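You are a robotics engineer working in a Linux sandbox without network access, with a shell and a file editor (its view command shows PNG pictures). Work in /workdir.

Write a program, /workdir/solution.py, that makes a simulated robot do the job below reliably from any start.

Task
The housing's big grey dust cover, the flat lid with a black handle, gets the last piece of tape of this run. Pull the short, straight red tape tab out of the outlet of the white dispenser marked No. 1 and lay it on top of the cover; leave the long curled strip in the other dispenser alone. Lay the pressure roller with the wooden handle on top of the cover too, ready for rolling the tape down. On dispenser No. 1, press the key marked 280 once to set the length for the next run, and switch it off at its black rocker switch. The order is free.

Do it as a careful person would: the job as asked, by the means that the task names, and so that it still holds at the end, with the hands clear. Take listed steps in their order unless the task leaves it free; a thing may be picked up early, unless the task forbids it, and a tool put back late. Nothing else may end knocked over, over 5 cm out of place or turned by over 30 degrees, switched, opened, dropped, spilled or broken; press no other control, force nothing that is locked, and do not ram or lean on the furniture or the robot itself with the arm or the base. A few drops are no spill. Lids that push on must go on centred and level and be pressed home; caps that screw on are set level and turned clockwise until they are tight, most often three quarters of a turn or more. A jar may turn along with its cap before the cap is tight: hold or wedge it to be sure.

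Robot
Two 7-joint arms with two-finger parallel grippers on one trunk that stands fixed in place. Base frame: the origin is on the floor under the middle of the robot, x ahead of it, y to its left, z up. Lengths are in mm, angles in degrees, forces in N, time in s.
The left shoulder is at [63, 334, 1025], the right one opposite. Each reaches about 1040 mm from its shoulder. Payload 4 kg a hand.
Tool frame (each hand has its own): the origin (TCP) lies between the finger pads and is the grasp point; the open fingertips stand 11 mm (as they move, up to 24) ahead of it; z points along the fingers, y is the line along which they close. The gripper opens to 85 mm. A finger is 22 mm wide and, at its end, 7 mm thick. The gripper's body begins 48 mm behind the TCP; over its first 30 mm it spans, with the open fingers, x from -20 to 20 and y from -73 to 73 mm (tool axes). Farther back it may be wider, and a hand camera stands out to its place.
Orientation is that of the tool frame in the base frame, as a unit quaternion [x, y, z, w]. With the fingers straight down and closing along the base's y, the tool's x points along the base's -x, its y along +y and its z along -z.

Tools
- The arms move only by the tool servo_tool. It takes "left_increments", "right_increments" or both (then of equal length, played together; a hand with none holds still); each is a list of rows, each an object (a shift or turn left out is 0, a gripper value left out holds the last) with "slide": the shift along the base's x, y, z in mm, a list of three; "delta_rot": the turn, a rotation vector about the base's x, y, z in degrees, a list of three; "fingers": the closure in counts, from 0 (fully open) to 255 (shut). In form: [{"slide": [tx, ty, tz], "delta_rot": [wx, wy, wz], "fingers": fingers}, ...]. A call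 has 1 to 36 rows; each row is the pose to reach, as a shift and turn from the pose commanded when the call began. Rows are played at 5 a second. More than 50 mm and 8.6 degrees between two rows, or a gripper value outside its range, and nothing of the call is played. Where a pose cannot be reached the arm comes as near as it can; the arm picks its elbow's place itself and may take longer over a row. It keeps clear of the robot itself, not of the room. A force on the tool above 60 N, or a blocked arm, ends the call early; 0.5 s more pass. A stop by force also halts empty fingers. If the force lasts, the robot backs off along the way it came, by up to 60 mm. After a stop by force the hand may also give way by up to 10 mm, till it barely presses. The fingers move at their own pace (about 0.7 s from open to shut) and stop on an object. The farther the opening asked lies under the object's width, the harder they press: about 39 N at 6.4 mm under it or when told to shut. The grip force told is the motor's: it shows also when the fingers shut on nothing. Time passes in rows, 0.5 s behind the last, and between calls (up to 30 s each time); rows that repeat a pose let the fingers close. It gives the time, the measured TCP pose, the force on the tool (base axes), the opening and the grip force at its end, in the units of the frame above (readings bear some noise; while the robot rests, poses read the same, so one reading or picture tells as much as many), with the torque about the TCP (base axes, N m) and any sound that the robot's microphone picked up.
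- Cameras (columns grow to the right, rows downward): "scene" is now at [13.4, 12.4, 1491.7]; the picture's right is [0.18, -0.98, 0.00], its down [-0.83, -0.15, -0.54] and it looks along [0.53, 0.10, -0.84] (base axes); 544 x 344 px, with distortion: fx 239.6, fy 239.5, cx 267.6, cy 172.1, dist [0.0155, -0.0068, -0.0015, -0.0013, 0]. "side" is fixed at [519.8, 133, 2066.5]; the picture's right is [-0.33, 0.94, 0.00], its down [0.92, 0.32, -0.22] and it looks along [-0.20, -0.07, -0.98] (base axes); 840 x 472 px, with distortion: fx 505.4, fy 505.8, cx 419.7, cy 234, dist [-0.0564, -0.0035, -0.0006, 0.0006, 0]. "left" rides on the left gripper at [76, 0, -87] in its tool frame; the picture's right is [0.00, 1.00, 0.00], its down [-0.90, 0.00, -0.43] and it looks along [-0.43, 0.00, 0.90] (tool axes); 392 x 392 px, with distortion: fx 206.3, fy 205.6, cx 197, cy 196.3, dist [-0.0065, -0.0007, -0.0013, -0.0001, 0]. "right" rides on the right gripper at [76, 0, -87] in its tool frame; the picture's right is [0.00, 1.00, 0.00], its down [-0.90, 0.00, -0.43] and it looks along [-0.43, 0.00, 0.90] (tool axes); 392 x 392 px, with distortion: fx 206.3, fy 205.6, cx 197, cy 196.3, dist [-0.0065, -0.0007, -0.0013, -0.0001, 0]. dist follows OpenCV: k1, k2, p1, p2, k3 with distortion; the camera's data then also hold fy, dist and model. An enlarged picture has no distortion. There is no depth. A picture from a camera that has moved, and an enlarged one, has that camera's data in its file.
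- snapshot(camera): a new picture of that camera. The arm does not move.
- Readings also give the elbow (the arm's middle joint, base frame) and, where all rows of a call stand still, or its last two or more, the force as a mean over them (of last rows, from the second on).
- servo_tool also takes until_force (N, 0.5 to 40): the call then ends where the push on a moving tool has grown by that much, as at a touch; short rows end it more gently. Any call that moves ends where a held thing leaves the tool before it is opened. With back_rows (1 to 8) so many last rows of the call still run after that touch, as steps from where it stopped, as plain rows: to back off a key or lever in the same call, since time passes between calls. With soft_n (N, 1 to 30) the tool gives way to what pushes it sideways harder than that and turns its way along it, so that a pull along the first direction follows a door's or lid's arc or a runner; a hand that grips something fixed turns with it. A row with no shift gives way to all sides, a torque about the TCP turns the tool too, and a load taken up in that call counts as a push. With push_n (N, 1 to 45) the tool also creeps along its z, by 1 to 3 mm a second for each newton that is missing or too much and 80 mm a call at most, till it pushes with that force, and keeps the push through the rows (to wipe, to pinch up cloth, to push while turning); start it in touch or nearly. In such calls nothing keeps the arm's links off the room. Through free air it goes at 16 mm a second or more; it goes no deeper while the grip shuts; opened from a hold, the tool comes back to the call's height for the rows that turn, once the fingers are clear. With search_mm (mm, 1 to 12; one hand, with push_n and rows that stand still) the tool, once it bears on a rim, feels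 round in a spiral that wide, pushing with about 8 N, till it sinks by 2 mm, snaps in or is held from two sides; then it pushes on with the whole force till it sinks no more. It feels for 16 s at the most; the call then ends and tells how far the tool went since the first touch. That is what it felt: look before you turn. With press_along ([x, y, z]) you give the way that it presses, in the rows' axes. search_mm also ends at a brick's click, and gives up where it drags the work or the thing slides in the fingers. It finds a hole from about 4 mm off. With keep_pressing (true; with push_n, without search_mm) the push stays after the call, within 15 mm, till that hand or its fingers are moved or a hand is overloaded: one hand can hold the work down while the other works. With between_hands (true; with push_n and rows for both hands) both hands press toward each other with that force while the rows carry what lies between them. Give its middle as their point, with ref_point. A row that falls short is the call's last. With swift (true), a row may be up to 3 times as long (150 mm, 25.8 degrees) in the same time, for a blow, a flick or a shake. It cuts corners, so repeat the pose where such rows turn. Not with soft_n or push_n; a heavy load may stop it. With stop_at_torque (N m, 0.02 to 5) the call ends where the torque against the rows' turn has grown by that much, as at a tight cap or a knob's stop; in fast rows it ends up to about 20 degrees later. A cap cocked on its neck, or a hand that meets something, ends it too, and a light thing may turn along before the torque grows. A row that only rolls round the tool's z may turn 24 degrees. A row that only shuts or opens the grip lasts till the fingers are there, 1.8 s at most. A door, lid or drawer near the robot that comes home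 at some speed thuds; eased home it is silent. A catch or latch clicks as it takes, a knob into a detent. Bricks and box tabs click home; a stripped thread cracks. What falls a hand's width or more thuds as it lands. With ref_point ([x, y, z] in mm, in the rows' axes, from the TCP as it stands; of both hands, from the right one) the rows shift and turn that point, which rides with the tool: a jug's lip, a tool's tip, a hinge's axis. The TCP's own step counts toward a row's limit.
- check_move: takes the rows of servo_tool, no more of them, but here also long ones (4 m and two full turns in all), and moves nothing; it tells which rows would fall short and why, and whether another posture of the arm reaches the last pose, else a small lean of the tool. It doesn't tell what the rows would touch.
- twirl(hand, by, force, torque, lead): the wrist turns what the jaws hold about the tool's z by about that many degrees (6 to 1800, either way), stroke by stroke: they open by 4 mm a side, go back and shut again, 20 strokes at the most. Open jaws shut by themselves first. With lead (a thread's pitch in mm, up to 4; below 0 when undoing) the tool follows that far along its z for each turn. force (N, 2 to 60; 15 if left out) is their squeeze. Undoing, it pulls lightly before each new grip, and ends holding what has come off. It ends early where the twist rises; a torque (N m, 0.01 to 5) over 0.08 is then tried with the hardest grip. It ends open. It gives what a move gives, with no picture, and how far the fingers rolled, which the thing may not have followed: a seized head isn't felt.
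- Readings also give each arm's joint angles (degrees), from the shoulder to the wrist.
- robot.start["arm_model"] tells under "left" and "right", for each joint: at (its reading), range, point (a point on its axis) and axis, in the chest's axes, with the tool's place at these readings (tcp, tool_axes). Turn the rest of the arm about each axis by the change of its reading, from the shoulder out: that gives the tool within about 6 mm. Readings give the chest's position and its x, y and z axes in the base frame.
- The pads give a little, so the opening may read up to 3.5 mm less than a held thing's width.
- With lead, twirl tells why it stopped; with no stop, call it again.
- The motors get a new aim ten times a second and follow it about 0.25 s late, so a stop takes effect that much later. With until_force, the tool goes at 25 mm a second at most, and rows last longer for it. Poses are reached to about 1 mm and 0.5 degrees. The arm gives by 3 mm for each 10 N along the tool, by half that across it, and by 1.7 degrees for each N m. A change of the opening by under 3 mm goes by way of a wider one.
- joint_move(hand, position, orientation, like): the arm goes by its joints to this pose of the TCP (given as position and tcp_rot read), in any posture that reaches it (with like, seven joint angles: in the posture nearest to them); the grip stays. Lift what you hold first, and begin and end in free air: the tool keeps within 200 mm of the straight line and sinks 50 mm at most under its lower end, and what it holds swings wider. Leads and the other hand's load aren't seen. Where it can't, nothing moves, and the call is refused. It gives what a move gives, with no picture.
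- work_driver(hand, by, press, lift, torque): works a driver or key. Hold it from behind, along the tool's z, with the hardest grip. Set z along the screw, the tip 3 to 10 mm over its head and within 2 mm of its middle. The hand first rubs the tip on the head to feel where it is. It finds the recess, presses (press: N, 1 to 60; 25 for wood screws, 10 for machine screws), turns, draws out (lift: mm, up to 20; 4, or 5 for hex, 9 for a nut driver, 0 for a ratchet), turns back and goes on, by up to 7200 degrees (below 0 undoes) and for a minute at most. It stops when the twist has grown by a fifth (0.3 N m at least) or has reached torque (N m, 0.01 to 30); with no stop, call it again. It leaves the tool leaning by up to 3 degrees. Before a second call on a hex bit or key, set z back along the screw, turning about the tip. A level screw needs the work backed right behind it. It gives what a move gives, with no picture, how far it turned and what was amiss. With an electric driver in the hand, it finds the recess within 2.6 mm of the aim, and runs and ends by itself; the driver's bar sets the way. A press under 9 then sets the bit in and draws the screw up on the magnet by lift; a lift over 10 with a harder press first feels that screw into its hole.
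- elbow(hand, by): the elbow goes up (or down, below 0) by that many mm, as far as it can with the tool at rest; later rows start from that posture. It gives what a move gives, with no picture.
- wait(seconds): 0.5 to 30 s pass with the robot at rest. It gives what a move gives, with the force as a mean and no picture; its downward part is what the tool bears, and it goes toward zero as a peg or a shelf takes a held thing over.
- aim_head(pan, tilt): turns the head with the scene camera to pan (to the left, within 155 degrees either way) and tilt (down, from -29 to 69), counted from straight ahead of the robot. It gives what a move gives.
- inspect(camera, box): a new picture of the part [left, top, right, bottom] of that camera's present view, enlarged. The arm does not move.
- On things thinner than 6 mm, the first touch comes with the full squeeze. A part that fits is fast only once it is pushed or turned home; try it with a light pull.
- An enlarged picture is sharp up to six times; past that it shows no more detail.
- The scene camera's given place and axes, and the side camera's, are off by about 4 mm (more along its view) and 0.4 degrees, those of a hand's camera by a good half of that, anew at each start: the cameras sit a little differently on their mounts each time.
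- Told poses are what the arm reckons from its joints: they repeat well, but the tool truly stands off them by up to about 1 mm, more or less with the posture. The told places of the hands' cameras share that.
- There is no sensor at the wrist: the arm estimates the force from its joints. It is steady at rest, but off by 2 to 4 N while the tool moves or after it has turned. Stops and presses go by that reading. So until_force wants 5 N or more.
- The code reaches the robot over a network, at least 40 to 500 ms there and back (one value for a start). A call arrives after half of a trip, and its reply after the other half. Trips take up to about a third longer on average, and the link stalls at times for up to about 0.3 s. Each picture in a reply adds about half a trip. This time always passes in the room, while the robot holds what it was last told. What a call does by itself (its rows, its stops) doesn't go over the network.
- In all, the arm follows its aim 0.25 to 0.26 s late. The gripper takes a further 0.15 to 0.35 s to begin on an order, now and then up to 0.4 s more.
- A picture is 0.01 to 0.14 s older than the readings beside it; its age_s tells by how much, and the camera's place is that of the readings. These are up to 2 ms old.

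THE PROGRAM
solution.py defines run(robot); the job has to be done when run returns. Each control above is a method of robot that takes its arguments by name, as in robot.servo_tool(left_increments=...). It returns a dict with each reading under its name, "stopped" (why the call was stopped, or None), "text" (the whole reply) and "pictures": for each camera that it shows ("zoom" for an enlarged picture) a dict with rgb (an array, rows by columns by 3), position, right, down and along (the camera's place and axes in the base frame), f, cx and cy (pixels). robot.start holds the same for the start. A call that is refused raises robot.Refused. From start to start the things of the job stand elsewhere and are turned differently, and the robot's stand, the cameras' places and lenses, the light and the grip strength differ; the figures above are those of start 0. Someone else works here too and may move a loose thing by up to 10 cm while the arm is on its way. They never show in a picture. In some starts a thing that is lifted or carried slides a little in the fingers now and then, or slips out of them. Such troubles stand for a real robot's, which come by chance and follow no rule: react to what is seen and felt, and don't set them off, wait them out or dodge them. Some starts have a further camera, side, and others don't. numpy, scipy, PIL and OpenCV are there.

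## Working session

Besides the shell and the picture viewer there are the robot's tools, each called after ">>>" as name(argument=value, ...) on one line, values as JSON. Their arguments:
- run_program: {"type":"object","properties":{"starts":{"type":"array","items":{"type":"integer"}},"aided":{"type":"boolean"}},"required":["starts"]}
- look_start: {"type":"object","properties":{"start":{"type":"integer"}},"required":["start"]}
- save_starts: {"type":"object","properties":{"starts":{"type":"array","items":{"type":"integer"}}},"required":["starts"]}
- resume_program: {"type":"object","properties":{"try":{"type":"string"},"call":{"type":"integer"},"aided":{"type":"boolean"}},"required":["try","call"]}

Start 0 reads:
clock: 0.0
left_position: [371.8, 56.7, 1190.3]
left_tcp_rot: [0.0, 1.0, -0.001, -0.001]
left_contact_force: [0.0, 0.0, 0.0]
left_wrist_torque: [0.0, 0.0, 0.0]
left_finger_gap: 85.3
left_grip_force: 0.1
left_joint angles: [39.3, 15.0, -2.5, 62.5, 0.6, 102.6, 138.4]
left_elbow: [146.9, 265.0, 1431.1]
right_position: [302.5, -224.3, 1238.0]
right_tcp_rot: [0.0, 1.0, 0.001, 0.0]
right_contact_force: [0.0, 0.0, 0.0]
right_wrist_torque: [0.0, 0.0, 0.0]
right_finger_gap: 85.3
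right_grip_force: 0.1
right_joint angles: [94.1, -11.8, 53.5, 76.5, 10.0, 110.2, 142.3]
right_elbow: [73.9, -409.9, 1438.1]
chest position: [0.2, -0.2, 1024.8]
chest axes: [[1.0, -0.0002, 0.0], [0.0002, 1.0, 0.0], [0.0, 0.0, 1.0]]
head pan, tilt: [10.2, 57.2]
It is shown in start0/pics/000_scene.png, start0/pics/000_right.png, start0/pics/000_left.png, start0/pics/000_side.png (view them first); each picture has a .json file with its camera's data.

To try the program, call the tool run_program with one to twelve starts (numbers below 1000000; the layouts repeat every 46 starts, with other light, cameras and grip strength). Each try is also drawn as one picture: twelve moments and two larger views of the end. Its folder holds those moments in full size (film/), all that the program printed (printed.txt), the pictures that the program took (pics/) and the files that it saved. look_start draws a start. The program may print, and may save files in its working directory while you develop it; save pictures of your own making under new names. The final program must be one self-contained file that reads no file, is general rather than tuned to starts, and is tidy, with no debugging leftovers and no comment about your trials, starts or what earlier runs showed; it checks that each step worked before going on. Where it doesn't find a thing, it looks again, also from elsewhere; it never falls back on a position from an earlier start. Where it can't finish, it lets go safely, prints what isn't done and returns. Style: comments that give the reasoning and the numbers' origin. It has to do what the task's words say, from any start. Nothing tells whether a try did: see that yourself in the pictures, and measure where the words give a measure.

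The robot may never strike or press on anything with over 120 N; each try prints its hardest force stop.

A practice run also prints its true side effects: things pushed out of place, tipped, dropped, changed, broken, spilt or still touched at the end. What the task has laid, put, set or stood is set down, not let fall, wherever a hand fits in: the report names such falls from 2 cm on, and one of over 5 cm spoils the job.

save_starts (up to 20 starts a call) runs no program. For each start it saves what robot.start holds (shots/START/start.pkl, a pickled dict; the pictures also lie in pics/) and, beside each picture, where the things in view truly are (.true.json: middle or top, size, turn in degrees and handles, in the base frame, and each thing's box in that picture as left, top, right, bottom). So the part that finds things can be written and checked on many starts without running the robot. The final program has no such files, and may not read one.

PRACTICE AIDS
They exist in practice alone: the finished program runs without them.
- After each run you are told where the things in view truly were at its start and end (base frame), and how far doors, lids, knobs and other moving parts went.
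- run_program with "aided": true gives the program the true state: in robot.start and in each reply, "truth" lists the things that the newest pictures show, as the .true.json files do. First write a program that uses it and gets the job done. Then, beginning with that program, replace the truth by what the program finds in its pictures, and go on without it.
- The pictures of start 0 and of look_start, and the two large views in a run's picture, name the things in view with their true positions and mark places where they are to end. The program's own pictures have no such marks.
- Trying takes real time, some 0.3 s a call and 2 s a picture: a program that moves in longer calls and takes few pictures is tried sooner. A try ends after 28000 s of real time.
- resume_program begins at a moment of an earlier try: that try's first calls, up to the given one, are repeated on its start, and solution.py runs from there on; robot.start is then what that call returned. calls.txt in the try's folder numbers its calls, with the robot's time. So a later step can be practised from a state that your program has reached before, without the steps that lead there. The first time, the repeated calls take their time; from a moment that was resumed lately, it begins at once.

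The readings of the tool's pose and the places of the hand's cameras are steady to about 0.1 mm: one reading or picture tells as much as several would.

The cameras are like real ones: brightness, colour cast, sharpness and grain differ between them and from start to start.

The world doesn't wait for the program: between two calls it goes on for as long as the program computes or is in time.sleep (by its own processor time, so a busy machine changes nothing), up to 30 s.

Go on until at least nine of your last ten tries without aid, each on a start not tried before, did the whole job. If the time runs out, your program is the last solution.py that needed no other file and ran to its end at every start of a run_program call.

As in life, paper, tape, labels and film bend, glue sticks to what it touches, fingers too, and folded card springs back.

```bash
cd /workdir; ls -laR . | head -50; cat start0/pics/*.json; nproc; free -g; python3 -c "import sys; print(sys.version)"; pip list 2>/dev/null | head -60
```

```text
.:
total 16
drwxr-xr-x  4 agent agent 4096 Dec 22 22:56 .
drwxr-xr-x 22 root  root  4096 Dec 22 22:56 ..
drwxr-xr-x  2 agent agent 4096 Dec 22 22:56 pics
drwxr-xr-x  3 agent agent 4096 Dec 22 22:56 start0

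./pics:
total 8
drwxr-xr-x 2 agent agent 4096 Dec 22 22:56 .
drwxr-xr-x 4 agent agent 4096 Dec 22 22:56 ..

./start0:
total 12
drwxr-xr-x 3 agent agent 4096 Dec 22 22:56 .
drwxr-xr-x 4 agent agent 4096 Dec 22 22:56 ..
drwxr-xr-x 2 agent agent 4096 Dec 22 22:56 pics

./start0/pics:
total 1444
drwxr-xr-x 2 agent agent   4096 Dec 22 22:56 .
drwxr-xr-x 3 agent agent   4096 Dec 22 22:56 ..
-rw-r--r-- 1 agent agent    274 Jan  1  1970 000_left.json
-rw-r--r-- 1 agent agent 240284 Jan  1  1970 000_left.png
-rw-r--r-- 1 agent agent    275 Jan  1  1970 000_right.json
-rw-r--r-- 1 agent agent 250653 Jan  1  1970 000_right.png
-rw-r--r-- 1 agent agent    273 Jan  1  1970 000_scene.json
-rw-r--r-- 1 agent agent 319411 Jan  1  1970 000_scene.png
-rw-r--r-- 1 agent agent    275 Jan  1  1970 000_side.json
-rw-r--r-- 1 agent agent 637536 Jan  1  1970 000_side.png
{"position": [296.1, 56.3, 1277.3], "right": [0.0002, 1.0, -0.0009], "down": [0.9038, 0.0002, 0.4281], "along": [0.4281, -0.0008, -0.9038], "f": 206.3, "cx": 197.0, "cy": 196.3, "fy": 205.6, "dist": [-0.0065, -0.0007, -0.0013, -0.0001, 0], "model": "radial", "age_s": 0.093}{"position": [226.4, -224.6, 1324.5], "right": [0.0004, 1.0, 0.0012], "down": [0.9034, -0.0009, 0.4288], "along": [0.4288, 0.0009, -0.9034], "f": 206.3, "cx": 197.0, "cy": 196.3, "fy": 205.6, "dist": [-0.0065, -0.0007, -0.0013, -0.0001, 0], "model": "radial", "age_s": 0.117}{"position": [13.4, 12.4, 1491.7], "right": [0.1761, -0.9844, 0.0], "down": [-0.827, -0.1479, -0.5423], "along": [0.5339, 0.0955, -0.8402], "f": 239.6, "cx": 267.6, "cy": 172.1, "fy": 239.5, "dist": [0.0155, -0.0068, -0.0015, -0.0013, 0], "model": "radial", "age_s": 0.107}{"position": [519.8, 133.0, 2066.5], "right": [-0.3328, 0.943, 0.0], "down": [0.9206, 0.3248, -0.2169], "along": [-0.2046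, -0.0722, -0.9762], "f": 505.4, "cx": 419.7, "cy": 234.0, "fy": 505.8, "dist": [-0.0564, -0.0035, -0.0006, 0.0006, 0], "model": "radial", "age_s": 0.093}2
               total        used        free      shared  buff/cache   available
Mem:               3           0           3           0           0           3
Swap:              0           0           0
3.13.15 (main, Aug  5 2026, 12:25:43) [GCC 15.3.0]
```

View /workdir/start0/pics/000_scene.png

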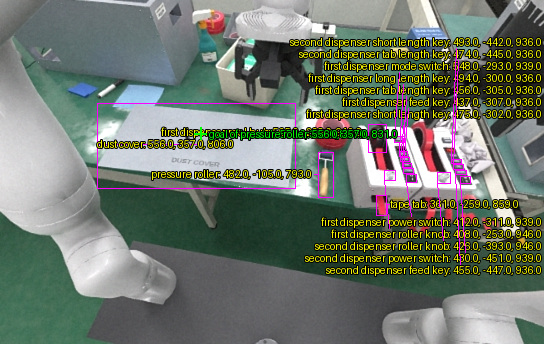

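View /workdir/start0/pics/000_side.png

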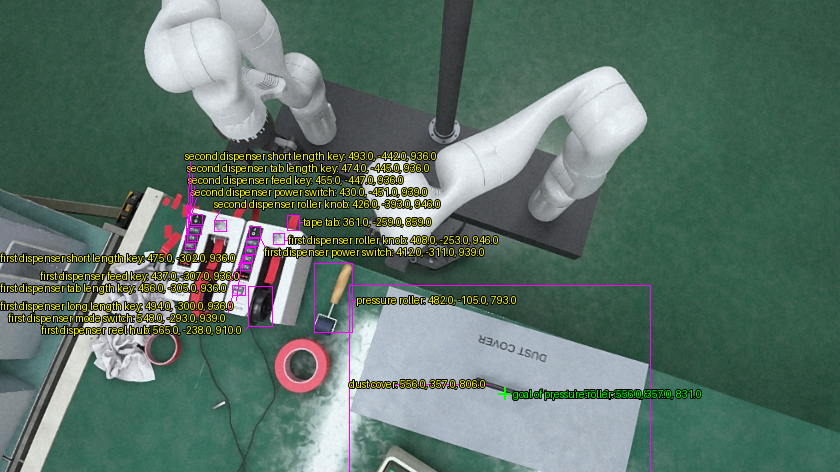

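View /workdir/start0/pics/000_left.png

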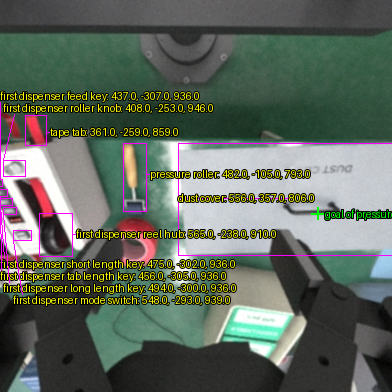

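View /workdir/start0/pics/000_right.png

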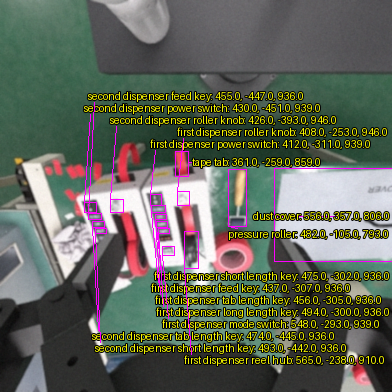

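>>> save_starts(starts=[0,1,2,3,4,5,6,7,8,9,10,11,12,13,14,15,16,17,18,19])

```text
shots/0: start.pkl, pics/000_scene.true.json, pics/000_right.true.json, pics/000_left.true.json, pics/000_side.true.json
shots/1: start.pkl, pics/000_scene.true.json, pics/000_right.true.json, pics/000_left.true.json, pics/000_side.true.json
shots/2: start.pkl, pics/000_scene.true.json, pics/000_right.true.json, pics/000_left.true.json, pics/000_side.true.json
shots/3: start.pkl, pics/000_scene.true.json, pics/000_right.true.json, pics/000_left.true.json, pics/000_side.true.json
shots/4: start.pkl, pics/000_scene.true.json, pics/000_right.true.json, pics/000_left.true.json, pics/000_side.true.json
shots/5: start.pkl, pics/000_scene.true.json, pics/000_right.true.json, pics/000_left.true.json, pics/000_side.true.json
shots/6: start.pkl, pics/000_scene.true.json, pics/000_right.true.json, pics/000_left.true.json, pics/000_side.true.json
shots/7: start.pkl, pics/000_scene.true.json, pics/000_right.true.json, pics/000_left.true.json, pics/000_side.true.json
shots/8: start.pkl, pics/000_scene.true.json, pics/000_right.true.json, pics/000_left.true.json, pics/000_side.true.json
shots/9: start.pkl, pics/000_scene.true.json, pics/000_right.true.json, pics/000_left.true.json, pics/000_side.true.json
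shots/10: start.pkl, pics/000_scene.true.json, pics/000_right.true.json, pics/000_left.true.json, pics/000_side.true.json
shots/11: start.pkl, pics/000_scene.true.json, pics/000_right.true.json, pics/000_left.true.json, pics/000_side.true.json
shots/12: start.pkl, pics/000_scene.true.json, pics/000_right.true.json, pics/000_left.true.json, pics/000_side.true.json
shots/13: start.pkl, pics/000_scene.true.json, pics/000_right.true.json, pics/000_left.true.json, pics/000_side.true.json
shots/14: start.pkl, pics/000_scene.true.json, pics/000_right.true.json, pics/000_left.true.json, pics/000_side.true.json
shots/15: start.pkl, pics/000_scene.true.json, pics/000_right.true.json, pics/000_left.true.json, pics/000_side.true.json
shots/16: start.pkl, pics/000_scene.true.json, pics/000_right.true.json, pics/000_left.true.json, pics/000_side.true.json
shots/17: start.pkl, pics/000_scene.true.json, pics/000_right.true.json, pics/000_left.true.json, pics/000_side.true.json
shots/18: start.pkl, pics/000_scene.true.json, pics/000_right.true.json, pics/000_left.true.json, pics/000_side.true.json
shots/19: start.pkl, pics/000_scene.true.json, pics/000_right.true.json, pics/000_left.true.json, pics/000_side.true.json
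```

```bash
cd /workdir; ls -R shots/0 shots/1; cat shots/0/pics/000_scene.true.json; echo; python3 -c "
import pickle
d=pickle.load(open('shots/0/start.pkl','rb'))
for k,v in d.items():
    if k=='pictures':
        for c,p in v.items(): print(c,{a:(b if a!='rgb' else b.shape) for a,b in p.items()})
    else: print(k,repr(v))
"; python3 -c "
import cv2, numpy, scipy, PIL; print(cv2.__version__, numpy.__version__, scipy.__version__, PIL.__version__)"; python3 -c "import torch" ; python3 -c "import sklearn"; python3 -c "import matplotlib"; which gcc g++ cc; fc-list | head
```

```text
shots/0:
pics
start.pkl

shots/0/pics:
000_left.json
000_left.png
000_left.true.json
000_right.json
000_right.png
000_right.true.json
000_scene.json
000_scene.png
000_scene.true.json
000_side.json
000_side.png
000_side.true.json

shots/1:
pics
start.pkl

shots/1/pics:
000_left.json
000_left.png
000_left.true.json
000_right.json
000_right.png
000_right.true.json
000_scene.json
000_scene.png
000_scene.true.json
000_side.json
000_side.png
000_side.true.json
{"time_s": 0.0, "things": [{"name": "tape tab", "centre": [361.0, -259.0, 859.0], "corners": [[392.0, -265.0, 860.0], [389.0, -245.0, 860.0], [330.0, -253.0, 856.0], [333.0, -273.0, 856.0]], "top_z": 860.0, "own_corners": [[330.0, -253.0, 856.0], [333.0, -273.0, 856.0], [392.0, -265.0, 860.0], [389.0, -245.0, 860.0]], "lies_open": 1.0, "box": [376, 195, 386, 215]}, {"name": "dust cover", "centre": [556.0, 357.0, 806.0], "size": [680.0, 320.0, 50.0], "yaw": -87.0, "tilt": 0, "foot_top_z": [780.0, 831.0], "handles": [[556.0, 357.0, 823.0]], "box": [97, 103, 295, 188]}, {"name": "pressure roller", "centre": [482.0, -105.0, 793.0], "size": [172.0, 49.0, 26.0], "yaw": 0.0, "tilt": 0, "foot_top_z": [780.0, 807.0], "box": [318, 152, 333, 197]}, {"name":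 "first dispenser short length key", "centre": [475.0, -302.0, 936.0], "handles": [[475.0, -302.0, 937.0]], "moves": "slides", "axis": [0.0, 0.0, -1.0], "now": -0.0, "shut_open": [0.0, 2.0], "box": [400, 157, 409, 161]}, {"name": "first dispenser power switch", "centre": [412.0, -311.0, 939.0], "handles": [[404.0, -312.0, 940.0]], "moves": "turns", "axis": [0.13, -0.99, 0.0], "pivot": [412.0, -311.0, 938.0], "now": 7.0, "shut_open": [-7.0, 7.0], "box": [406, 174, 416, 182]}, {"name": "first dispenser roller knob", "centre": [408.0, -253.0, 946.0], "handles": [[408.0, -253.0, 948.0]], "moves": "turns", "axis": [0.0, 0.0, -1.0], "pivot": [408.0, -253.0, 934.0], "now": 70.0, "shut_open": [-70.0, 70.0], "box": [384, 170, 395, 180]}, {"name": "first dispenser feed key", "centre": [437.0, -307.0, 936.0], "handles": [[437.0, -307.0, 937.0]], "moves": "slides", "axis": [0.0, 0.0, -1.0], "now": -0.0, "shut_open": [0.0, 2.0], "box": [403, 168, 413, 173]}, {"name": "first dispenser tab length key", "centre": [456.0, -305.0, 936.0], "handles": [[456.0, -305.0, 937.0]], "moves": "slides", "axis": [0.0, 0.0, -1.0], "now": -0.0, "shut_open": [0.0, 2.0], "box": [402, 163, 411, 167]}, {"name": "second dispenser roller knob", "centre": [426.0, -393.0, 946.0], "handles": [[426.0, -393.0, 948.0]], "moves": "turns", "axis": [0.0, 0.0, -1.0], "pivot": [426.0, -393.0, 934.0], "now": 70.0, "shut_open": [-70.0, 70.0], "box": [437, 172, 450, 183]}, {"name": "first dispenser long length key", "centre": [494.0, -300.0, 936.0], "handles": [[494.0, -300.0, 937.0]], "moves": "slides", "axis": [0.0, 0.0, -1.0], "now": -0.0, "shut_open": [0.0, 2.0], "box": [399, 151, 407, 156]}, {"name": "first dispenser mode switch", "centre": [548.0, -293.0, 939.0], "handles": [[541.0, -294.0, 942.0]], "moves": "turns",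 "axis": [0.13, -0.99, 0.0], "pivot": [548.0, -293.0, 938.0], "now": -7.0, "shut_open": [-7.0, 7.0], "box": [394, 136, 404, 142]}, {"name": "second dispenser power switch", "centre": [430.0, -451.0, 939.0], "handles": [[422.0, -452.0, 940.0]], "moves": "turns", "axis": [0.13, -0.99, 0.0], "pivot": [430.0, -451.0, 938.0], "now": 7.0, "shut_open": [-7.0, 7.0], "box": [460, 176, 470, 183]}, {"name": "second dispenser feed key", "centre": [455.0, -447.0, 936.0], "handles": [[455.0, -447.0, 937.0]], "moves": "slides", "axis": [0.0, 0.0, -1.0], "now": -0.0, "shut_open": [0.0, 2.0], "box": [455, 170, 466, 174]}, {"name": "second dispenser tab length key", "centre": [474.0, -445.0, 936.0], "handles": [[474.0, -445.0, 937.0]], "moves": "slides", "axis": [0.0, 0.0, -1.0], "now": -0.0, "shut_open": [0.0, 2.0], "box": [453, 164, 463, 169]}, {"name": "second dispenser short length key", "centre": [493.0, -442.0, 936.0], "handles": [[493.0, -442.0, 937.0]], "moves": "slides", "axis": [0.0, 0.0, -1.0], "now": -0.0, "shut_open": [0.0, 2.0], "box": [451, 159, 461, 163]}, {"name": "first dispenser reel hub", "centre": [565.0, -238.0, 910.0], "moves": "turns", "axis": [0.13, -0.99, 0.0], "pivot": [564.0, -232.0, 910.0], "now": 0.0, "shut_open": [0.0, 360.0], "box": [368, 124, 386, 152]}]}
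stopped None
text 'clock: 0.0\nleft_position: [371.8, 56.7, 1190.3]\nleft_tcp_rot: [0.0, 1.0, -0.001, -0.001]\nleft_contact_force: [0.0, 0.0, 0.0]\nleft_wrist_torque: [0.0, 0.0, 0.0]\nleft_finger_gap: 85.3\nleft_grip_force: 0.1\nleft_joint angles: [39.3, 15.0, -2.5, 62.5, 0.6, 102.6, 138.4]\nleft_elbow: [146.9, 265.0, 1431.1]\nright_position: [302.5, -224.3, 1238.0]\nright_tcp_rot: [0.0, 1.0, 0.001, 0.0]\nright_contact_force: [0.0, 0.0, 0.0]\nright_wrist_torque: [0.0, 0.0, 0.0]\nright_finger_gap: 85.3\nright_grip_force: 0.1\nright_joint angles: [94.1, -11.8, 53.5, 76.5, 10.0, 110.2, 142.3]\nright_elbow: [73.9, -409.9, 1438.1]\nchest position: [0.2, -0.2, 1024.8]\nchest axes: [[1.0, -0.0002, 0.0], [0.0002, 1.0, 0.0], [0.0, 0.0, 1.0]]\nhead pan, tilt: [10.2, 57.2]'
clock 0.0
left_position [371.8, 56.7, 1190.3]
left_tcp_rot [0.0, 1.0, -0.001, -0.001]
left_contact_force [0.0, 0.0, 0.0]
left_wrist_torque [0.0, 0.0, 0.0]
left_finger_gap 85.3
left_grip_force 0.1
left_joint angles [39.3, 15.0, -2.5, 62.5, 0.6, 102.6, 138.4]
left_elbow [146.9, 265.0, 1431.1]
right_position [302.5, -224.3, 1238.0]
right_tcp_rot [0.0, 1.0, 0.001, 0.0]
right_contact_force [0.0, 0.0, 0.0]
right_wrist_torque [0.0, 0.0, 0.0]
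right_finger_gap 85.3
right_grip_force 0.1
right_joint angles [94.1, -11.8, 53.5, 76.5, 10.0, 110.2, 142.3]
right_elbow [73.9, -409.9, 1438.1]
chest position [0.2, -0.2, 1024.8]
chest axes [[1.0, -0.0002, 0.0], [0.0002, 1.0, 0.0], [0.0, 0.0, 1.0]]
head pan, tilt [10.2, 57.2]
scene {'position': array([  13.4,   12.4, 1491.7]), 'right': array([ 0.1761, -0.9844,  0.    ]), 'down': array([-0.827 , -0.1479, -0.5423]), 'along': array([ 0.5339,  0.0955, -0.8402]), 'f': 239.6, 'cx': 267.6, 'cy': 172.1, 'fy': 239.5, 'dist': array([ 0.0155, -0.0068, -0.0015, -0.0013,  0.    ]), 'model': 'radial', 'age_s': 0.107, 'rgb': (344, 544, 3)}
right {'position': array([ 226.4, -224.6, 1324.5]), 'right': array([4.0e-04, 1.0e+00, 1.2e-03]), 'down': array([ 9.034e-01, -9.000e-04,  4.288e-01]), 'along': array([ 4.288e-01,  9.000e-04, -9.034e-01]), 'f': 206.3, 'cx': 197.0, 'cy': 196.3, 'fy': 205.6, 'dist': array([-0.0065, -0.0007, -0.0013, -0.0001,  0.    ]), 'model': 'radial', 'age_s': 0.117, 'rgb': (392, 392, 3)}
left {'position': array([ 296.1,   56.3, 1277.3]), 'right': array([ 2.e-04,  1.e+00, -9.e-04]), 'down': array([9.038e-01, 2.000e-04, 4.281e-01]), 'along': array([ 4.281e-01, -8.000e-04, -9.038e-01]), 'f': 206.3, 'cx': 197.0, 'cy': 196.3, 'fy': 205.6, 'dist': array([-0.0065, -0.0007, -0.0013, -0.0001,  0.    ]), 'model': 'radial', 'age_s': 0.093, 'rgb': (392, 392, 3)}
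side {'position': array([ 519.8,  133. , 2066.5]), 'right': array([-0.3328,  0.943 ,  0.    ]), 'down': array([ 0.9206,  0.3248, -0.2169]), 'along': array([-0.2046, -0.0722, -0.9762]), 'f': 505.4, 'cx': 419.7, 'cy': 234.0, 'fy': 505.8, 'dist': array([-0.0564, -0.0035, -0.0006,  0.0006,  0.    ]), 'model': 'radial', 'age_s': 0.093, 'rgb': (472, 840, 3)}
arm_model {'left': {'at': [39.3, 14.97, -2.54, 62.5, 0.58, 102.57, 138.36], 'range': [[-175.0, 175.0], [-126.0, 126.0], [-175.0, 175.0], [2.0, 145.0], [-175.0, 175.0], [-117.0, 117.0], [-175.0, 175.0]], 'point': [[60.0, 330.0, -128.4], [63.4, 334.2, 0.0], [109.5, 304.7, 203.2], [147.3, 265.5, 406.6], [295.2, 125.7, 451.9], [372.4, 56.9, 474.9], [372.0, 56.6, 307.5]], 'axis': [[0.0, 0.0, -1.0], [0.6334, 0.7738, 0.0], [0.1999, -0.1636, 0.9661], [0.6659, 0.7459, -0.0115], [0.7298, -0.6482, 0.2173], [0.6643, 0.7475, -0.0016], [-0.0014, -0.0009, -1.0]], 'slides': [False, False, False, False, False, False, False], 'tcp': [371.8, 56.4, 165.4], 'tool_axes': [[-1.0, -0.0002, 0.0014], [-0.0002, 1.0, -0.0009], [-0.0014, -0.0009, -1.0]]}, 'right': {'at': [94.12, -11.78, 53.46, 76.54, 10.0, 110.24, 142.25], 'range': [[-175.0, 175.0], [-126.0, 126.0], [-175.0, 175.0], [2.0, 145.0], [-175.0, 175.0], [-117.0, 117.0], [-175.0, 175.0]], 'point': [[60.0, -330.0, -128.4], [65.4, -329.6, 0.0], [74.8, -372.0, 205.9], [73.7, -410.1, 412.9], [224.3, -285.7, 486.1], [302.8, -224.8, 522.8], [302.6, -224.5, 355.3]], 'axis': [[0.0, 0.0, 1.0], [-0.9974, -0.0718, 0.0], [-0.0147, 0.2037, -0.9789], [-0.6503, 0.7418, 0.1641], [-0.7421, -0.574, -0.346], [-0.6122, 0.7907, 0.0011], [0.0006, -0.0009, 1.0]], 'slides': [False, False, False, False, False, False, False], 'tcp': [302.5, -224.4, 213.3], 'tool_axes': [[-1.0, 0.0, 0.0006], [0.0, 1.0, 0.0009], [-0.0006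, 0.0009, -1.0]]}}
4.12.0 2.3.5 1.16.1 12.3.0Traceback (most recent call last):
  File "<string>", line 1, in <module>
    import torch
ModuleNotFoundError: No module named 'torch'
Traceback (most recent call last):
  File "<string>", line 1, in <module>
    import sklearn
ModuleNotFoundError: No module named 'sklearn'
Traceback (most recent call last):
  File "<string>", line 1, in <module>
    import matplotlib
ModuleNotFoundError: No module named 'matplotlib'
which: no gcc in (/usr/local/sbin:/usr/local/bin:/usr/sbin:/usr/bin:/sbin:/bin)
which: no g++ in (/usr/local/sbin:/usr/local/bin:/usr/sbin:/usr/bin:/sbin:/bin)
which: no cc in (/usr/local/sbin:/usr/local/bin:/usr/sbin:/usr/bin:/sbin:/bin)
bash: fc-list: command not found
```

```bash
cd /workdir; mkdir -p tools tmp; cat > tools/mont.py <<'E'
import sys, cv2, numpy as np
def mont(files, out, cols, scale=1.0, labels=None):
    ims=[]
    for i,f in enumerate(files):
        im=cv2.imread(f) if isinstance(f,str) else f
        if scale!=1: im=cv2.resize(im,None,fx=scale,fy=scale,interpolation=cv2.INTER_AREA if scale<1 else cv2.INTER_CUBIC)
        im=im.copy()
        lab=labels[i] if labels else (f[-32:] if isinstance(f,str) else str(i))
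        cv2.putText(im,lab,(3,14),cv2.FONT_HERSHEY_SIMPLEX,0.45,(0,255,255),1,cv2.LINE_AA)
        ims.append(im)
    H=max(i.shape[0] for i in ims); W=max(i.shape[1] for i in ims)
    rows=(len(ims)+cols-1)//cols
    M=np.zeros((rows*H,cols*W,3),np.uint8)
    for k,im in enumerate(ims):
        r,c=divmod(k,cols); M[r*H:r*H+im.shape[0],c*W:c*W+im.shape[1]]=im
    cv2.imwrite(out,M)
if __name__=='__main__':
    mont(sys.argv[4:],sys.argv[1],int(sys.argv[2]),float(sys.argv[3]))
E
python3 tools/mont.py tmp/a.png 3 1 $(for i in 0 1 2 3 4 5 6 7 8 9 10 11; do echo shots/$i/pics/000_scene.png; done)
python3 - <<'E'
import json,pickle,glob
for s in range(20):
    T={}
    for f in glob.glob(f'/workdir/shots/{s}/pics/*.true.json'):
        for t in json.load(open(f))['things']: T[t['name']]=t
    d=pickle.load(open(f'/workdir/shots/{s}/start.pkl','rb'))
    g=lambda n,k='centre': T.get(n,{}).get(k)
    print(s,'tab',g('tape tab'),'cov',g('dust cover'),g('dust cover','yaw'),g('dust cover','size'),'rol',g('pressure roller'),g('pressure roller','yaw'),'sw1',g('first dispenser power switch'),g('first dispenser power switch','axis'),g('first dispenser power switch','now'),'sw2',g('second dispenser power switch'), d['head pan, tilt'], list(d['pictures']))
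E
```

```text
0 tab [361.0, -259.0, 859.0] cov [556.0, 357.0, 806.0] -87.0 [680.0, 320.0, 50.0] rol [482.0, -105.0, 793.0] 0.0 sw1 [412.0, -311.0, 939.0] [0.13, -0.99, 0.0] 7.0 sw2 [430.0, -451.0, 939.0] [10.2, 57.2] ['scene', 'right', 'left', 'side']
1 tab [361.0, -159.0, 859.0] cov [570.0, 400.0, 806.0] -90.0 [680.0, 320.0, 50.0] rol [471.0, 6.0, 793.0] -176.0 sw1 [412.0, -211.0, 939.0] [0.13, -0.99, 0.0] 7.0 sw2 [430.0, -351.0, 939.0] [8.7, 50.1] ['scene', 'right', 'left', 'side']
2 tab [311.0, -209.0, 859.0] cov [518.0, 412.0, 806.0] 92.0 [680.0, 320.0, 50.0] rol [432.0, -55.0, 793.0] 0.0 sw1 [362.0, -261.0, 939.0] [0.13, -0.99, 0.0] 7.0 sw2 [380.0, -401.0, 939.0] [17.7, 59.5] ['scene', 'right', 'left', 'side']
3 tab [361.0, -259.0, 859.0] cov [525.0, 367.0, 806.0] 85.0 [680.0, 320.0, 50.0] rol [482.0, -105.0, 793.0] 0.0 sw1 [412.0, -311.0, 939.0] [0.13, -0.99, 0.0] 7.0 sw2 [430.0, -451.0, 939.0] [14.7, 62.1] ['scene', 'right', 'left', 'side']
4 tab [361.0, -209.0, 859.0] cov [545.0, 385.0, 806.0] 86.0 [680.0, 320.0, 50.0] rol [482.0, -55.0, 793.0] 0.0 sw1 [412.0, -261.0, 939.0] [0.13, -0.99, 0.0] 7.0 sw2 [430.0, -401.0, 939.0] [17.0, 56.2] ['scene', 'right', 'left', 'side']
5 tab [361.0, -209.0, 859.0] cov [533.0, 409.0, 806.0] 91.0 [680.0, 320.0, 50.0] rol [482.0, -55.0, 793.0] 0.0 sw1 [412.0, -261.0, 939.0] [0.13, -0.99, 0.0] 7.0 sw2 [430.0, -401.0, 939.0] [14.8, 60.3] ['scene', 'right', 'left', 'side']
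6 tab [311.0, -259.0, 859.0] cov [484.0, 387.0, 806.0] 86.0 [680.0, 320.0, 50.0] rol [432.0, -105.0, 793.0] 0.0 sw1 [362.0, -311.0, 939.0] [0.13, -0.99, 0.0] 7.0 sw2 [380.0, -451.0, 939.0] [10.1, 60.0] ['scene', 'right', 'left', 'side']
7 tab [361.0, -259.0, 859.0] cov [554.0, 344.0, 806.0] 95.0 [680.0, 320.0, 50.0] rol [482.0, -105.0, 793.0] 0.0 sw1 [412.0, -311.0, 939.0] [0.13, -0.99, 0.0] 7.0 sw2 [430.0, -451.0, 939.0] [8.2, 55.2] ['scene', 'right', 'left', 'side']
8 tab [361.0, -209.0, 859.0] cov [532.0, 391.0, 806.0] 84.0 [680.0, 320.0, 50.0] rol [482.0, -55.0, 793.0] 0.0 sw1 [412.0, -261.0, 939.0] [0.13, -0.99, 0.0] 7.0 sw2 [430.0, -401.0, 939.0] [17.5, 56.4] ['scene', 'right', 'left', 'side']
9 tab [361.0, -209.0, 859.0] cov [570.0, 350.0, 806.0] -90.0 [680.0, 320.0, 50.0] rol [473.0, -64.0, 793.0] -1.0 sw1 [412.0, -261.0, 939.0] [0.13, -0.99, 0.0] 7.0 sw2 [430.0, -401.0, 939.0] [12.5, 47.1] ['scene', 'right', 'left', 'side']
10 tab [411.0, -209.0, 859.0] cov [599.0, 393.0, 805.0] 96.0 [680.0, 320.0, 50.0] rol [532.0, -55.0, 793.0] 0.0 sw1 [462.0, -261.0, 939.0] [0.13, -0.99, 0.0] 7.0 sw2 [480.0, -401.0, 939.0] [11.7, 45.1] ['scene', 'right', 'left', 'side']
11 tab [361.0, -259.0, 859.0] cov [542.0, 347.0, 806.0] 85.0 [680.0, 320.0, 50.0] rol [482.0, -105.0, 793.0] 0.0 sw1 [412.0, -311.0, 939.0] [0.13, -0.99, 0.0] 7.0 sw2 [430.0, -451.0, 939.0] [12.3, 60.5] ['scene', 'right', 'left', 'side']
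12 tab [411.0, -159.0, 859.0] cov [583.0, 458.0, 805.0] 97.0 [680.0, 320.0, 50.0] rol [532.0, -5.0, 793.0] 0.0 sw1 [462.0, -211.0, 939.0] [0.13, -0.99, 0.0] 7.0 sw2 [480.0, -351.0, 939.0] [21.8, 59.1] ['scene', 'right', 'left', 'side']
13 tab [361.0, -159.0, 859.0] cov [570.0, 400.0, 806.0] -90.0 [680.0, 320.0, 50.0] rol [448.0, 0.0, 789.0] 174.0 sw1 [412.0, -211.0, 939.0] [0.13, -0.99, 0.0] 7.0 sw2 [430.0, -351.0, 939.0] [14.1, 61.7] ['scene', 'right', 'left', 'side']
14 tab [411.0, -209.0, 859.0] cov [620.0, 350.0, 806.0] -90.0 [680.0, 320.0, 50.0] rol [500.0, -59.0, 789.0] 178.0 sw1 [462.0, -261.0, 939.0] [0.13, -0.99, 0.0] 7.0 sw2 [480.0, -401.0, 939.0] [12.1, 51.1] ['scene', 'right', 'left', 'side']
15 tab [411.0, -259.0, 859.0] cov [617.0, 332.0, 806.0] 93.0 [680.0, 320.0, 50.0] rol [532.0, -105.0, 793.0] 0.0 sw1 [462.0, -311.0, 939.0] [0.13, -0.99, 0.0] 7.0 sw2 [480.0, -451.0, 939.0] [6.9, 41.8] ['scene', 'right', 'left', 'side']
16 tab [311.0, -259.0, 859.0] cov [480.0, 341.0, 805.0] -83.0 [680.0, 320.0, 50.0] rol [395.0, -110.0, 789.0] -166.0 sw1 [362.0, -311.0, 939.0] [0.13, -0.99, 0.0] 7.0 sw2 [380.0, -451.0, 939.0] [14.0, 51.6] ['scene', 'right', 'left', 'side']
17 tab [361.0, -209.0, 859.0] cov [570.0, 350.0, 806.0] -90.0 [680.0, 320.0, 50.0] rol [476.0, -61.0, 793.0] -179.0 sw1 [412.0, -261.0, 939.0] [0.13, -0.99, 0.0] 7.0 sw2 [430.0, -401.0, 939.0] [7.6, 54.8] ['scene', 'right', 'left', 'side']
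18 tab [361.0, -159.0, 859.0] cov [587.0, 430.0, 806.0] -90.0 [680.0, 320.0, 50.0] rol [482.0, -5.0, 793.0] 0.0 sw1 [412.0, -211.0, 939.0] [0.13, -0.99, 0.0] 7.0 sw2 [430.0, -351.0, 939.0] [12.4, 53.3] ['scene', 'right', 'left', 'side']
19 tab [411.0, -209.0, 859.0] cov [620.0, 350.0, 806.0] -90.0 [680.0, 320.0, 50.0] rol [521.0, -52.0, 793.0] 2.0 sw1 [462.0, -261.0, 939.0] [0.13, -0.99, 0.0] 7.0 sw2 [480.0, -401.0, 939.0] [8.2, 51.3] ['scene', 'right', 'left', 'side']
```

View /workdir/tmp/a.png

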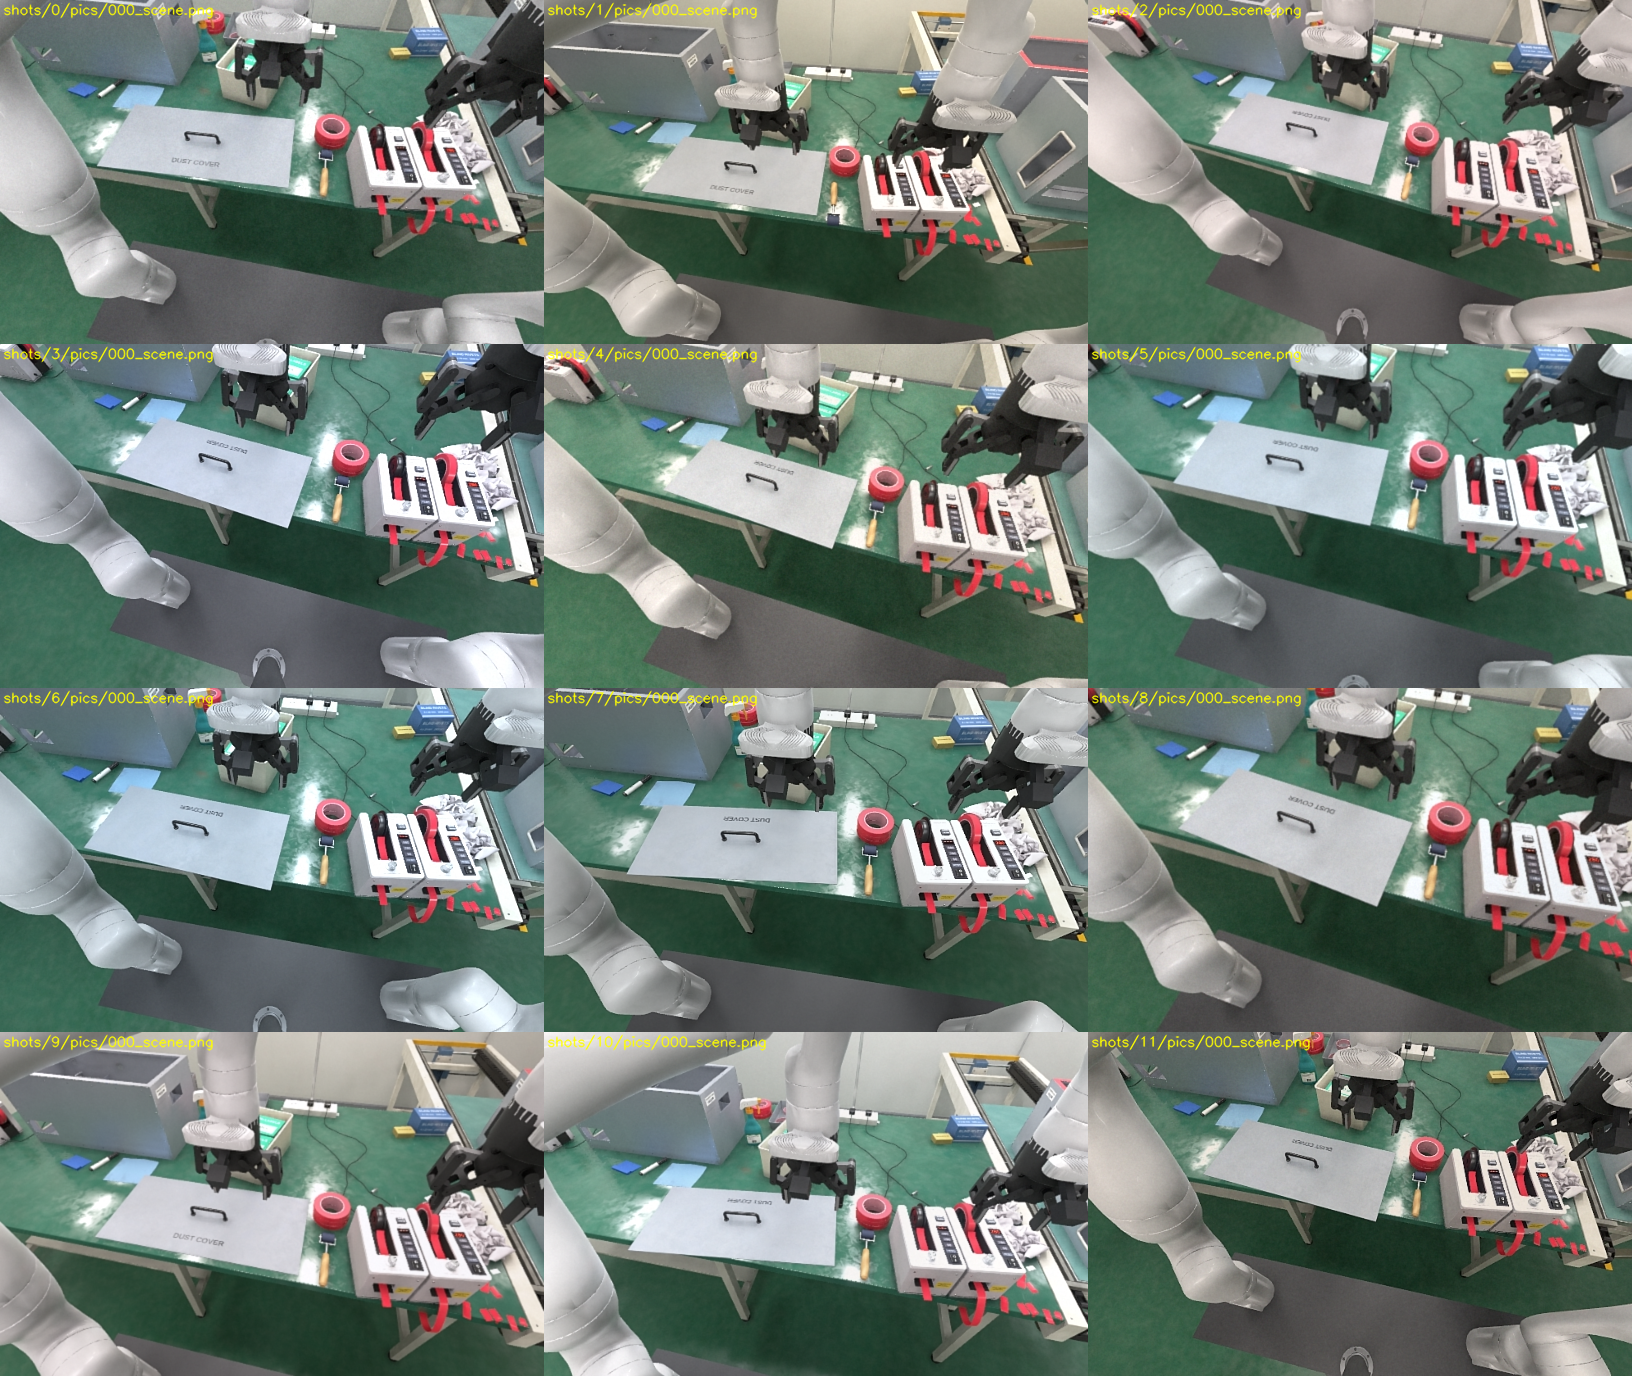

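```bash
cd /workdir; cat > solution.py <<'E'
import numpy as np, json
from scipy.spatial.transform import Rotation as Rot
def run(robot):
    r=robot.inspect(camera='scene',box=[340,110,480,240]); print(r['text']); print({k:v for k,v in r['pictures']['zoom'].items() if k!='rgb'}, r['pictures']['zoom']['rgb'].shape)
    r=robot.inspect(camera='scene',box=[345,160,425,225])
    r=robot.inspect(camera='scene',box=[295,140,360,205])
    r=robot.inspect(camera='side',box=[160,190,360,350])
    r=robot.inspect(camera='scene',box=[90,90,310,200])
    # right hand over the dispenser
    rows=[{'slide':[ (440-302.5)*k/6, (-300+224.3)*k/6, (1030-1238)*k/6]} for k in range(1,7)]
    r=robot.servo_tool(right_increments=rows); print(r['text']); print(r.keys(), r['pictures'].keys())
    r=robot.snapshot(camera='right'); print(r['text'])
    r=robot.inspect(camera='right',box=[100,60,300,260])
    r=robot.servo_tool(right_increments=[{'slide':[-45*k,10*k,0]} for k in range(1,4)]);print(r['text'])
    r=robot.inspect(camera='right',box=[100,100,300,300])
    r=robot.servo_tool(right_increments=[{'slide':[-20*k,0,-30*k],'fingers':255} for k in range(1,4)]);print(r['text'])
    r=robot.inspect(camera='right',box=[100,100,300,300])
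    r=robot.aim_head(pan=-30,tilt=55); print(r['text'])
E
```

```text
(no output)
```

>>> run_program(starts=[0], aided=true)

```text
start 0: the program ran to its end; ended at 12 s after 13 calls; force stops 0; side effects: none; picture: runs/002_start0/film.png
truly, at the start (base frame, mm): tape tab middle [361.0, -259.0, 859.0], its own corners [[330.0, -253.0, 856.0], [333.0, -273.0, 856.0], [392.0, -265.0, 860.0], [389.0, -245.0, 860.0]], 100% lying open; dust cover middle [556.0, 357.0, 806.0], turned -87.0 degrees; pressure roller middle [482.0, -105.0, 793.0], turned 0.0 degrees; first dispenser short length key middle [475.0, -302.0, 936.0], slid to -0.0 (shut 0.0, open 2.0); first dispenser power switch middle [412.0, -311.0, 939.0], turned to 7.0 degrees (shut -7.0, open 7.0); first dispenser roller knob middle [408.0, -253.0, 946.0], turned to 70.0 degrees (shut -70.0, open 70.0); first dispenser feed key middle [437.0, -307.0, 936.0], slid to -0.0 (shut 0.0, open 2.0); first dispenser tab length key middle [456.0, -305.0, 936.0], slid to -0.0 (shut 0.0, open 2.0); second dispenser roller knob middle [426.0, -393.0, 946.0], turned to 70.0 degrees (shut -70.0, open 70.0); first dispenser long length key middle [494.0, -300.0, 936.0], slid to -0.0 (shut 0.0, open 2.0); first dispenser mode switch middle [548.0, -293.0, 939.0], turned to -7.0 degrees (shut -7.0, open 7.0); second dispenser power switch middle [430.0, -451.0, 939.0], turned to 7.0 degrees (shut -7.0, open 7.0); second dispenser feed key middle [455.0, -447.0, 936.0], slid to -0.0 (shut 0.0, open 2.0); second dispenser tab length key middle [474.0, -445.0, 936.0], slid to -0.0 (shut 0.0, open 2.0); second dispenser short length key middle [493.0, -442.0, 936.0], slid to -0.0 (shut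 0.0, open 2.0); first dispenser reel hub middle [565.0, -238.0, 910.0], turned to 0.0 degrees (shut 0.0, open 360.0)
truly, at the end (base frame, mm): tape tab middle [361.0, -259.0, 859.0], its own corners [[330.0, -253.0, 856.0], [333.0, -273.0, 856.0], [392.0, -265.0, 860.0], [389.0, -245.0, 860.0]], 100% lying open; dust cover middle [556.0, 357.0, 806.0], turned -87.0 degrees; pressure roller middle [482.0, -105.0, 793.0], turned 0.0 degrees; first dispenser short length key middle [475.0, -302.0, 936.0], slid to -0.0 (shut 0.0, open 2.0); first dispenser power switch middle [412.0, -311.0, 939.0], turned to 7.0 degrees (shut -7.0, open 7.0); first dispenser roller knob middle [408.0, -253.0, 946.0], turned to 70.0 degrees (shut -70.0, open 70.0); first dispenser feed key middle [437.0, -307.0, 936.0], slid to -0.0 (shut 0.0, open 2.0); first dispenser tab length key middle [456.0, -305.0, 936.0], slid to -0.0 (shut 0.0, open 2.0); second dispenser roller knob middle [426.0, -393.0, 946.0], turned to 70.0 degrees (shut -70.0, open 70.0); short tape strip middle [375.0, -400.0, 788.0], its own corners [[455.0, -379.0, 746.0], [457.0, -399.0, 746.0], [410.0, -405.0, 860.0], [407.0, -385.0, 860.0]], 56% lying open; first dispenser long length key middle [494.0, -300.0, 936.0], slid to -0.0 (shut 0.0, open 2.0); first tape dispenser middle [483.0, -259.0, 857.0], turned -82.0 degrees; second dispenser power switch middle [430.0, -451.0, 939.0], turned to 7.0 degrees (shut -7.0, open 7.0); second dispenser feed key middle [455.0, -447.0, 936.0], slid to -0.0 (shut 0.0, open 2.0); second dispenser tab length key middle [474.0, -445.0, 936.0], slid to -0.0 (shut 0.0, open 2.0); second dispenser short length key middle [493.0, -442.0, 936.0], slid to -0.0 (shut 0.0, open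 2.0)
truly, parts that move: first dispenser short length key slides from 0 (shut) to 2 (open) mm: -0 at the start, -0 to -0 on the way, -0 at the end; first dispenser power switch turns from -7 (shut) to 7 (open) degrees: 7 at the start, 7 to 7 on the way, 7 at the end; first dispenser roller knob turns from -70 (shut) to 70 (open) degrees: 70 at the start, 70 to 70 on the way, 70 at the end; first dispenser feed key slides from 0 (shut) to 2 (open) mm: -0 at the start, -0 to -0 on the way, -0 at the end; first dispenser tab length key slides from 0 (shut) to 2 (open) mm: -0 at the start, -0 to -0 on the way, -0 at the end; second dispenser roller knob turns from -70 (shut) to 70 (open) degrees: 70 at the start, 70 to 70 on the way, 70 at the end; first dispenser long length key slides from 0 (shut) to 2 (open) mm: -0 at the start, -0 to -0 on the way, -0 at the end; first dispenser mode switch turns from -7 (shut) to 7 (open) degrees: -7 at the start, -7 to -7 on the way, -7 at the end
w', "right joints allow a turn about the tool's z of", 'chest position', 'chest axes', 'head pan, tilt', 'truth', 'pictures']) dict_keys([])
taken
clock: 7.2
left_position: [371.8, 56.6, 1190.2]
left_tcp_rot: [0.0, 1.0, 0.0, -0.001]
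left_contact_force: [0.2, -0.1, -0.8]
left_wrist_torque: [0.02, 0.06, -0.05]
left_finger_gap: 85.3
left_grip_force: 0.0
left_joint angles: [39.3, 15.0, -2.6, 62.5, 0.6, 102.6, 138.4]
left_elbow: [147.0, 264.8, 1431.0]
right_position: [304.9, -270.1, 1030.1]
right_tcp_rot: [0.0, 1.0, 0.0, 0.0]
right_contact_force: [-2.1, -3.0, 0.6]
right_wrist_torque: [0.41, -0.19, 0.02]
right_finger_gap: 85.3
right_grip_force: 0.1
right_joint angles: [93.5, -20.5, 59.8, 116.8, 18.3, 74.6, 139.7]
right_elbow: [76.9, -472.0, 1421.0]
right joints allow a turn about the tool's z of: [340.0, -100.0]
chest position: [0.2, -0.2, 1024.8]
chest axes: [[1.0, 0.0, 0.0], [0.0, 1.0, 0.0], [0.0, 0.0, 1.0]]
head pan, tilt: [10.2, 57.2]
clock: 9.6
left_position: [371.8, 56.7, 1190.3]
left_tcp_rot: [0.0, 1.0, -0.001, -0.001]
left_contact_force: [0.0, -0.1, -1.0]
left_wrist_torque: [0.06, 0.0, -0.02]
left_finger_gap: 85.3
left_grip_force: 0.1
left_joint angles: [39.3, 15.0, -2.6, 62.5, 0.6, 102.6, 138.4]
left_elbow: [147.0, 264.8, 1431.0]
right_position: [244.6, -270.4, 940.5]
right_tcp_rot: [0.001, 1.0, 0.001, -0.001]
right_contact_force: [-2.1, -2.2, 1.2]
right_wrist_torque: [0.34, -0.26, 0.03]
right_finger_gap: 0.0
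right_grip_force: 31.3
right_joint angles: [91.3, -20.0, 57.1, 136.5, 20.0, 56.4, 132.7]
right_elbow: [71.0, -469.2, 1422.0]
right joints allow a turn about the tool's z of: [340.0, -90.0]
chest position: [0.2, -0.2, 1024.8]
chest axes: [[1.0, 0.0, 0.0], [0.0, 1.0, 0.0], [0.0, 0.0, 1.0]]
head pan, tilt: [10.2, 57.2]
clock: 11.8
left_position: [371.8, 56.7, 1190.3]
left_tcp_rot: [0.0, 1.0, -0.001, -0.001]
left_contact_force: [0.1, -0.1, -1.1]
left_wrist_torque: [0.05, 0.03, -0.04]
left_finger_gap: 85.3
left_grip_force: 0.0
left_joint angles: [39.3, 15.0, -2.6, 62.5, 0.6, 102.6, 138.4]
left_elbow: [147.0, 264.8, 1431.0]
right_position: [244.6, -270.3, 940.6]
right_tcp_rot: [0.001, 1.0, 0.001, -0.001]
right_contact_force: [-1.9, -2.5, 1.0]
right_wrist_torque: [0.37, -0.22, 0.04]
right_finger_gap: 0.0
right_grip_force: 30.7
right_joint angles: [91.3, -20.0, 57.1, 136.4, 20.0, 56.4, 132.7]
right_elbow: [71.0, -469.2, 1422.0]
chest position: [0.2, -0.2, 1024.8]
chest axes: [[1.0, 0.0, 0.0], [0.0, 1.0, 0.0], [0.0, 0.0, 1.0]]
head pan, tilt: [-30.0, 55.0]
```

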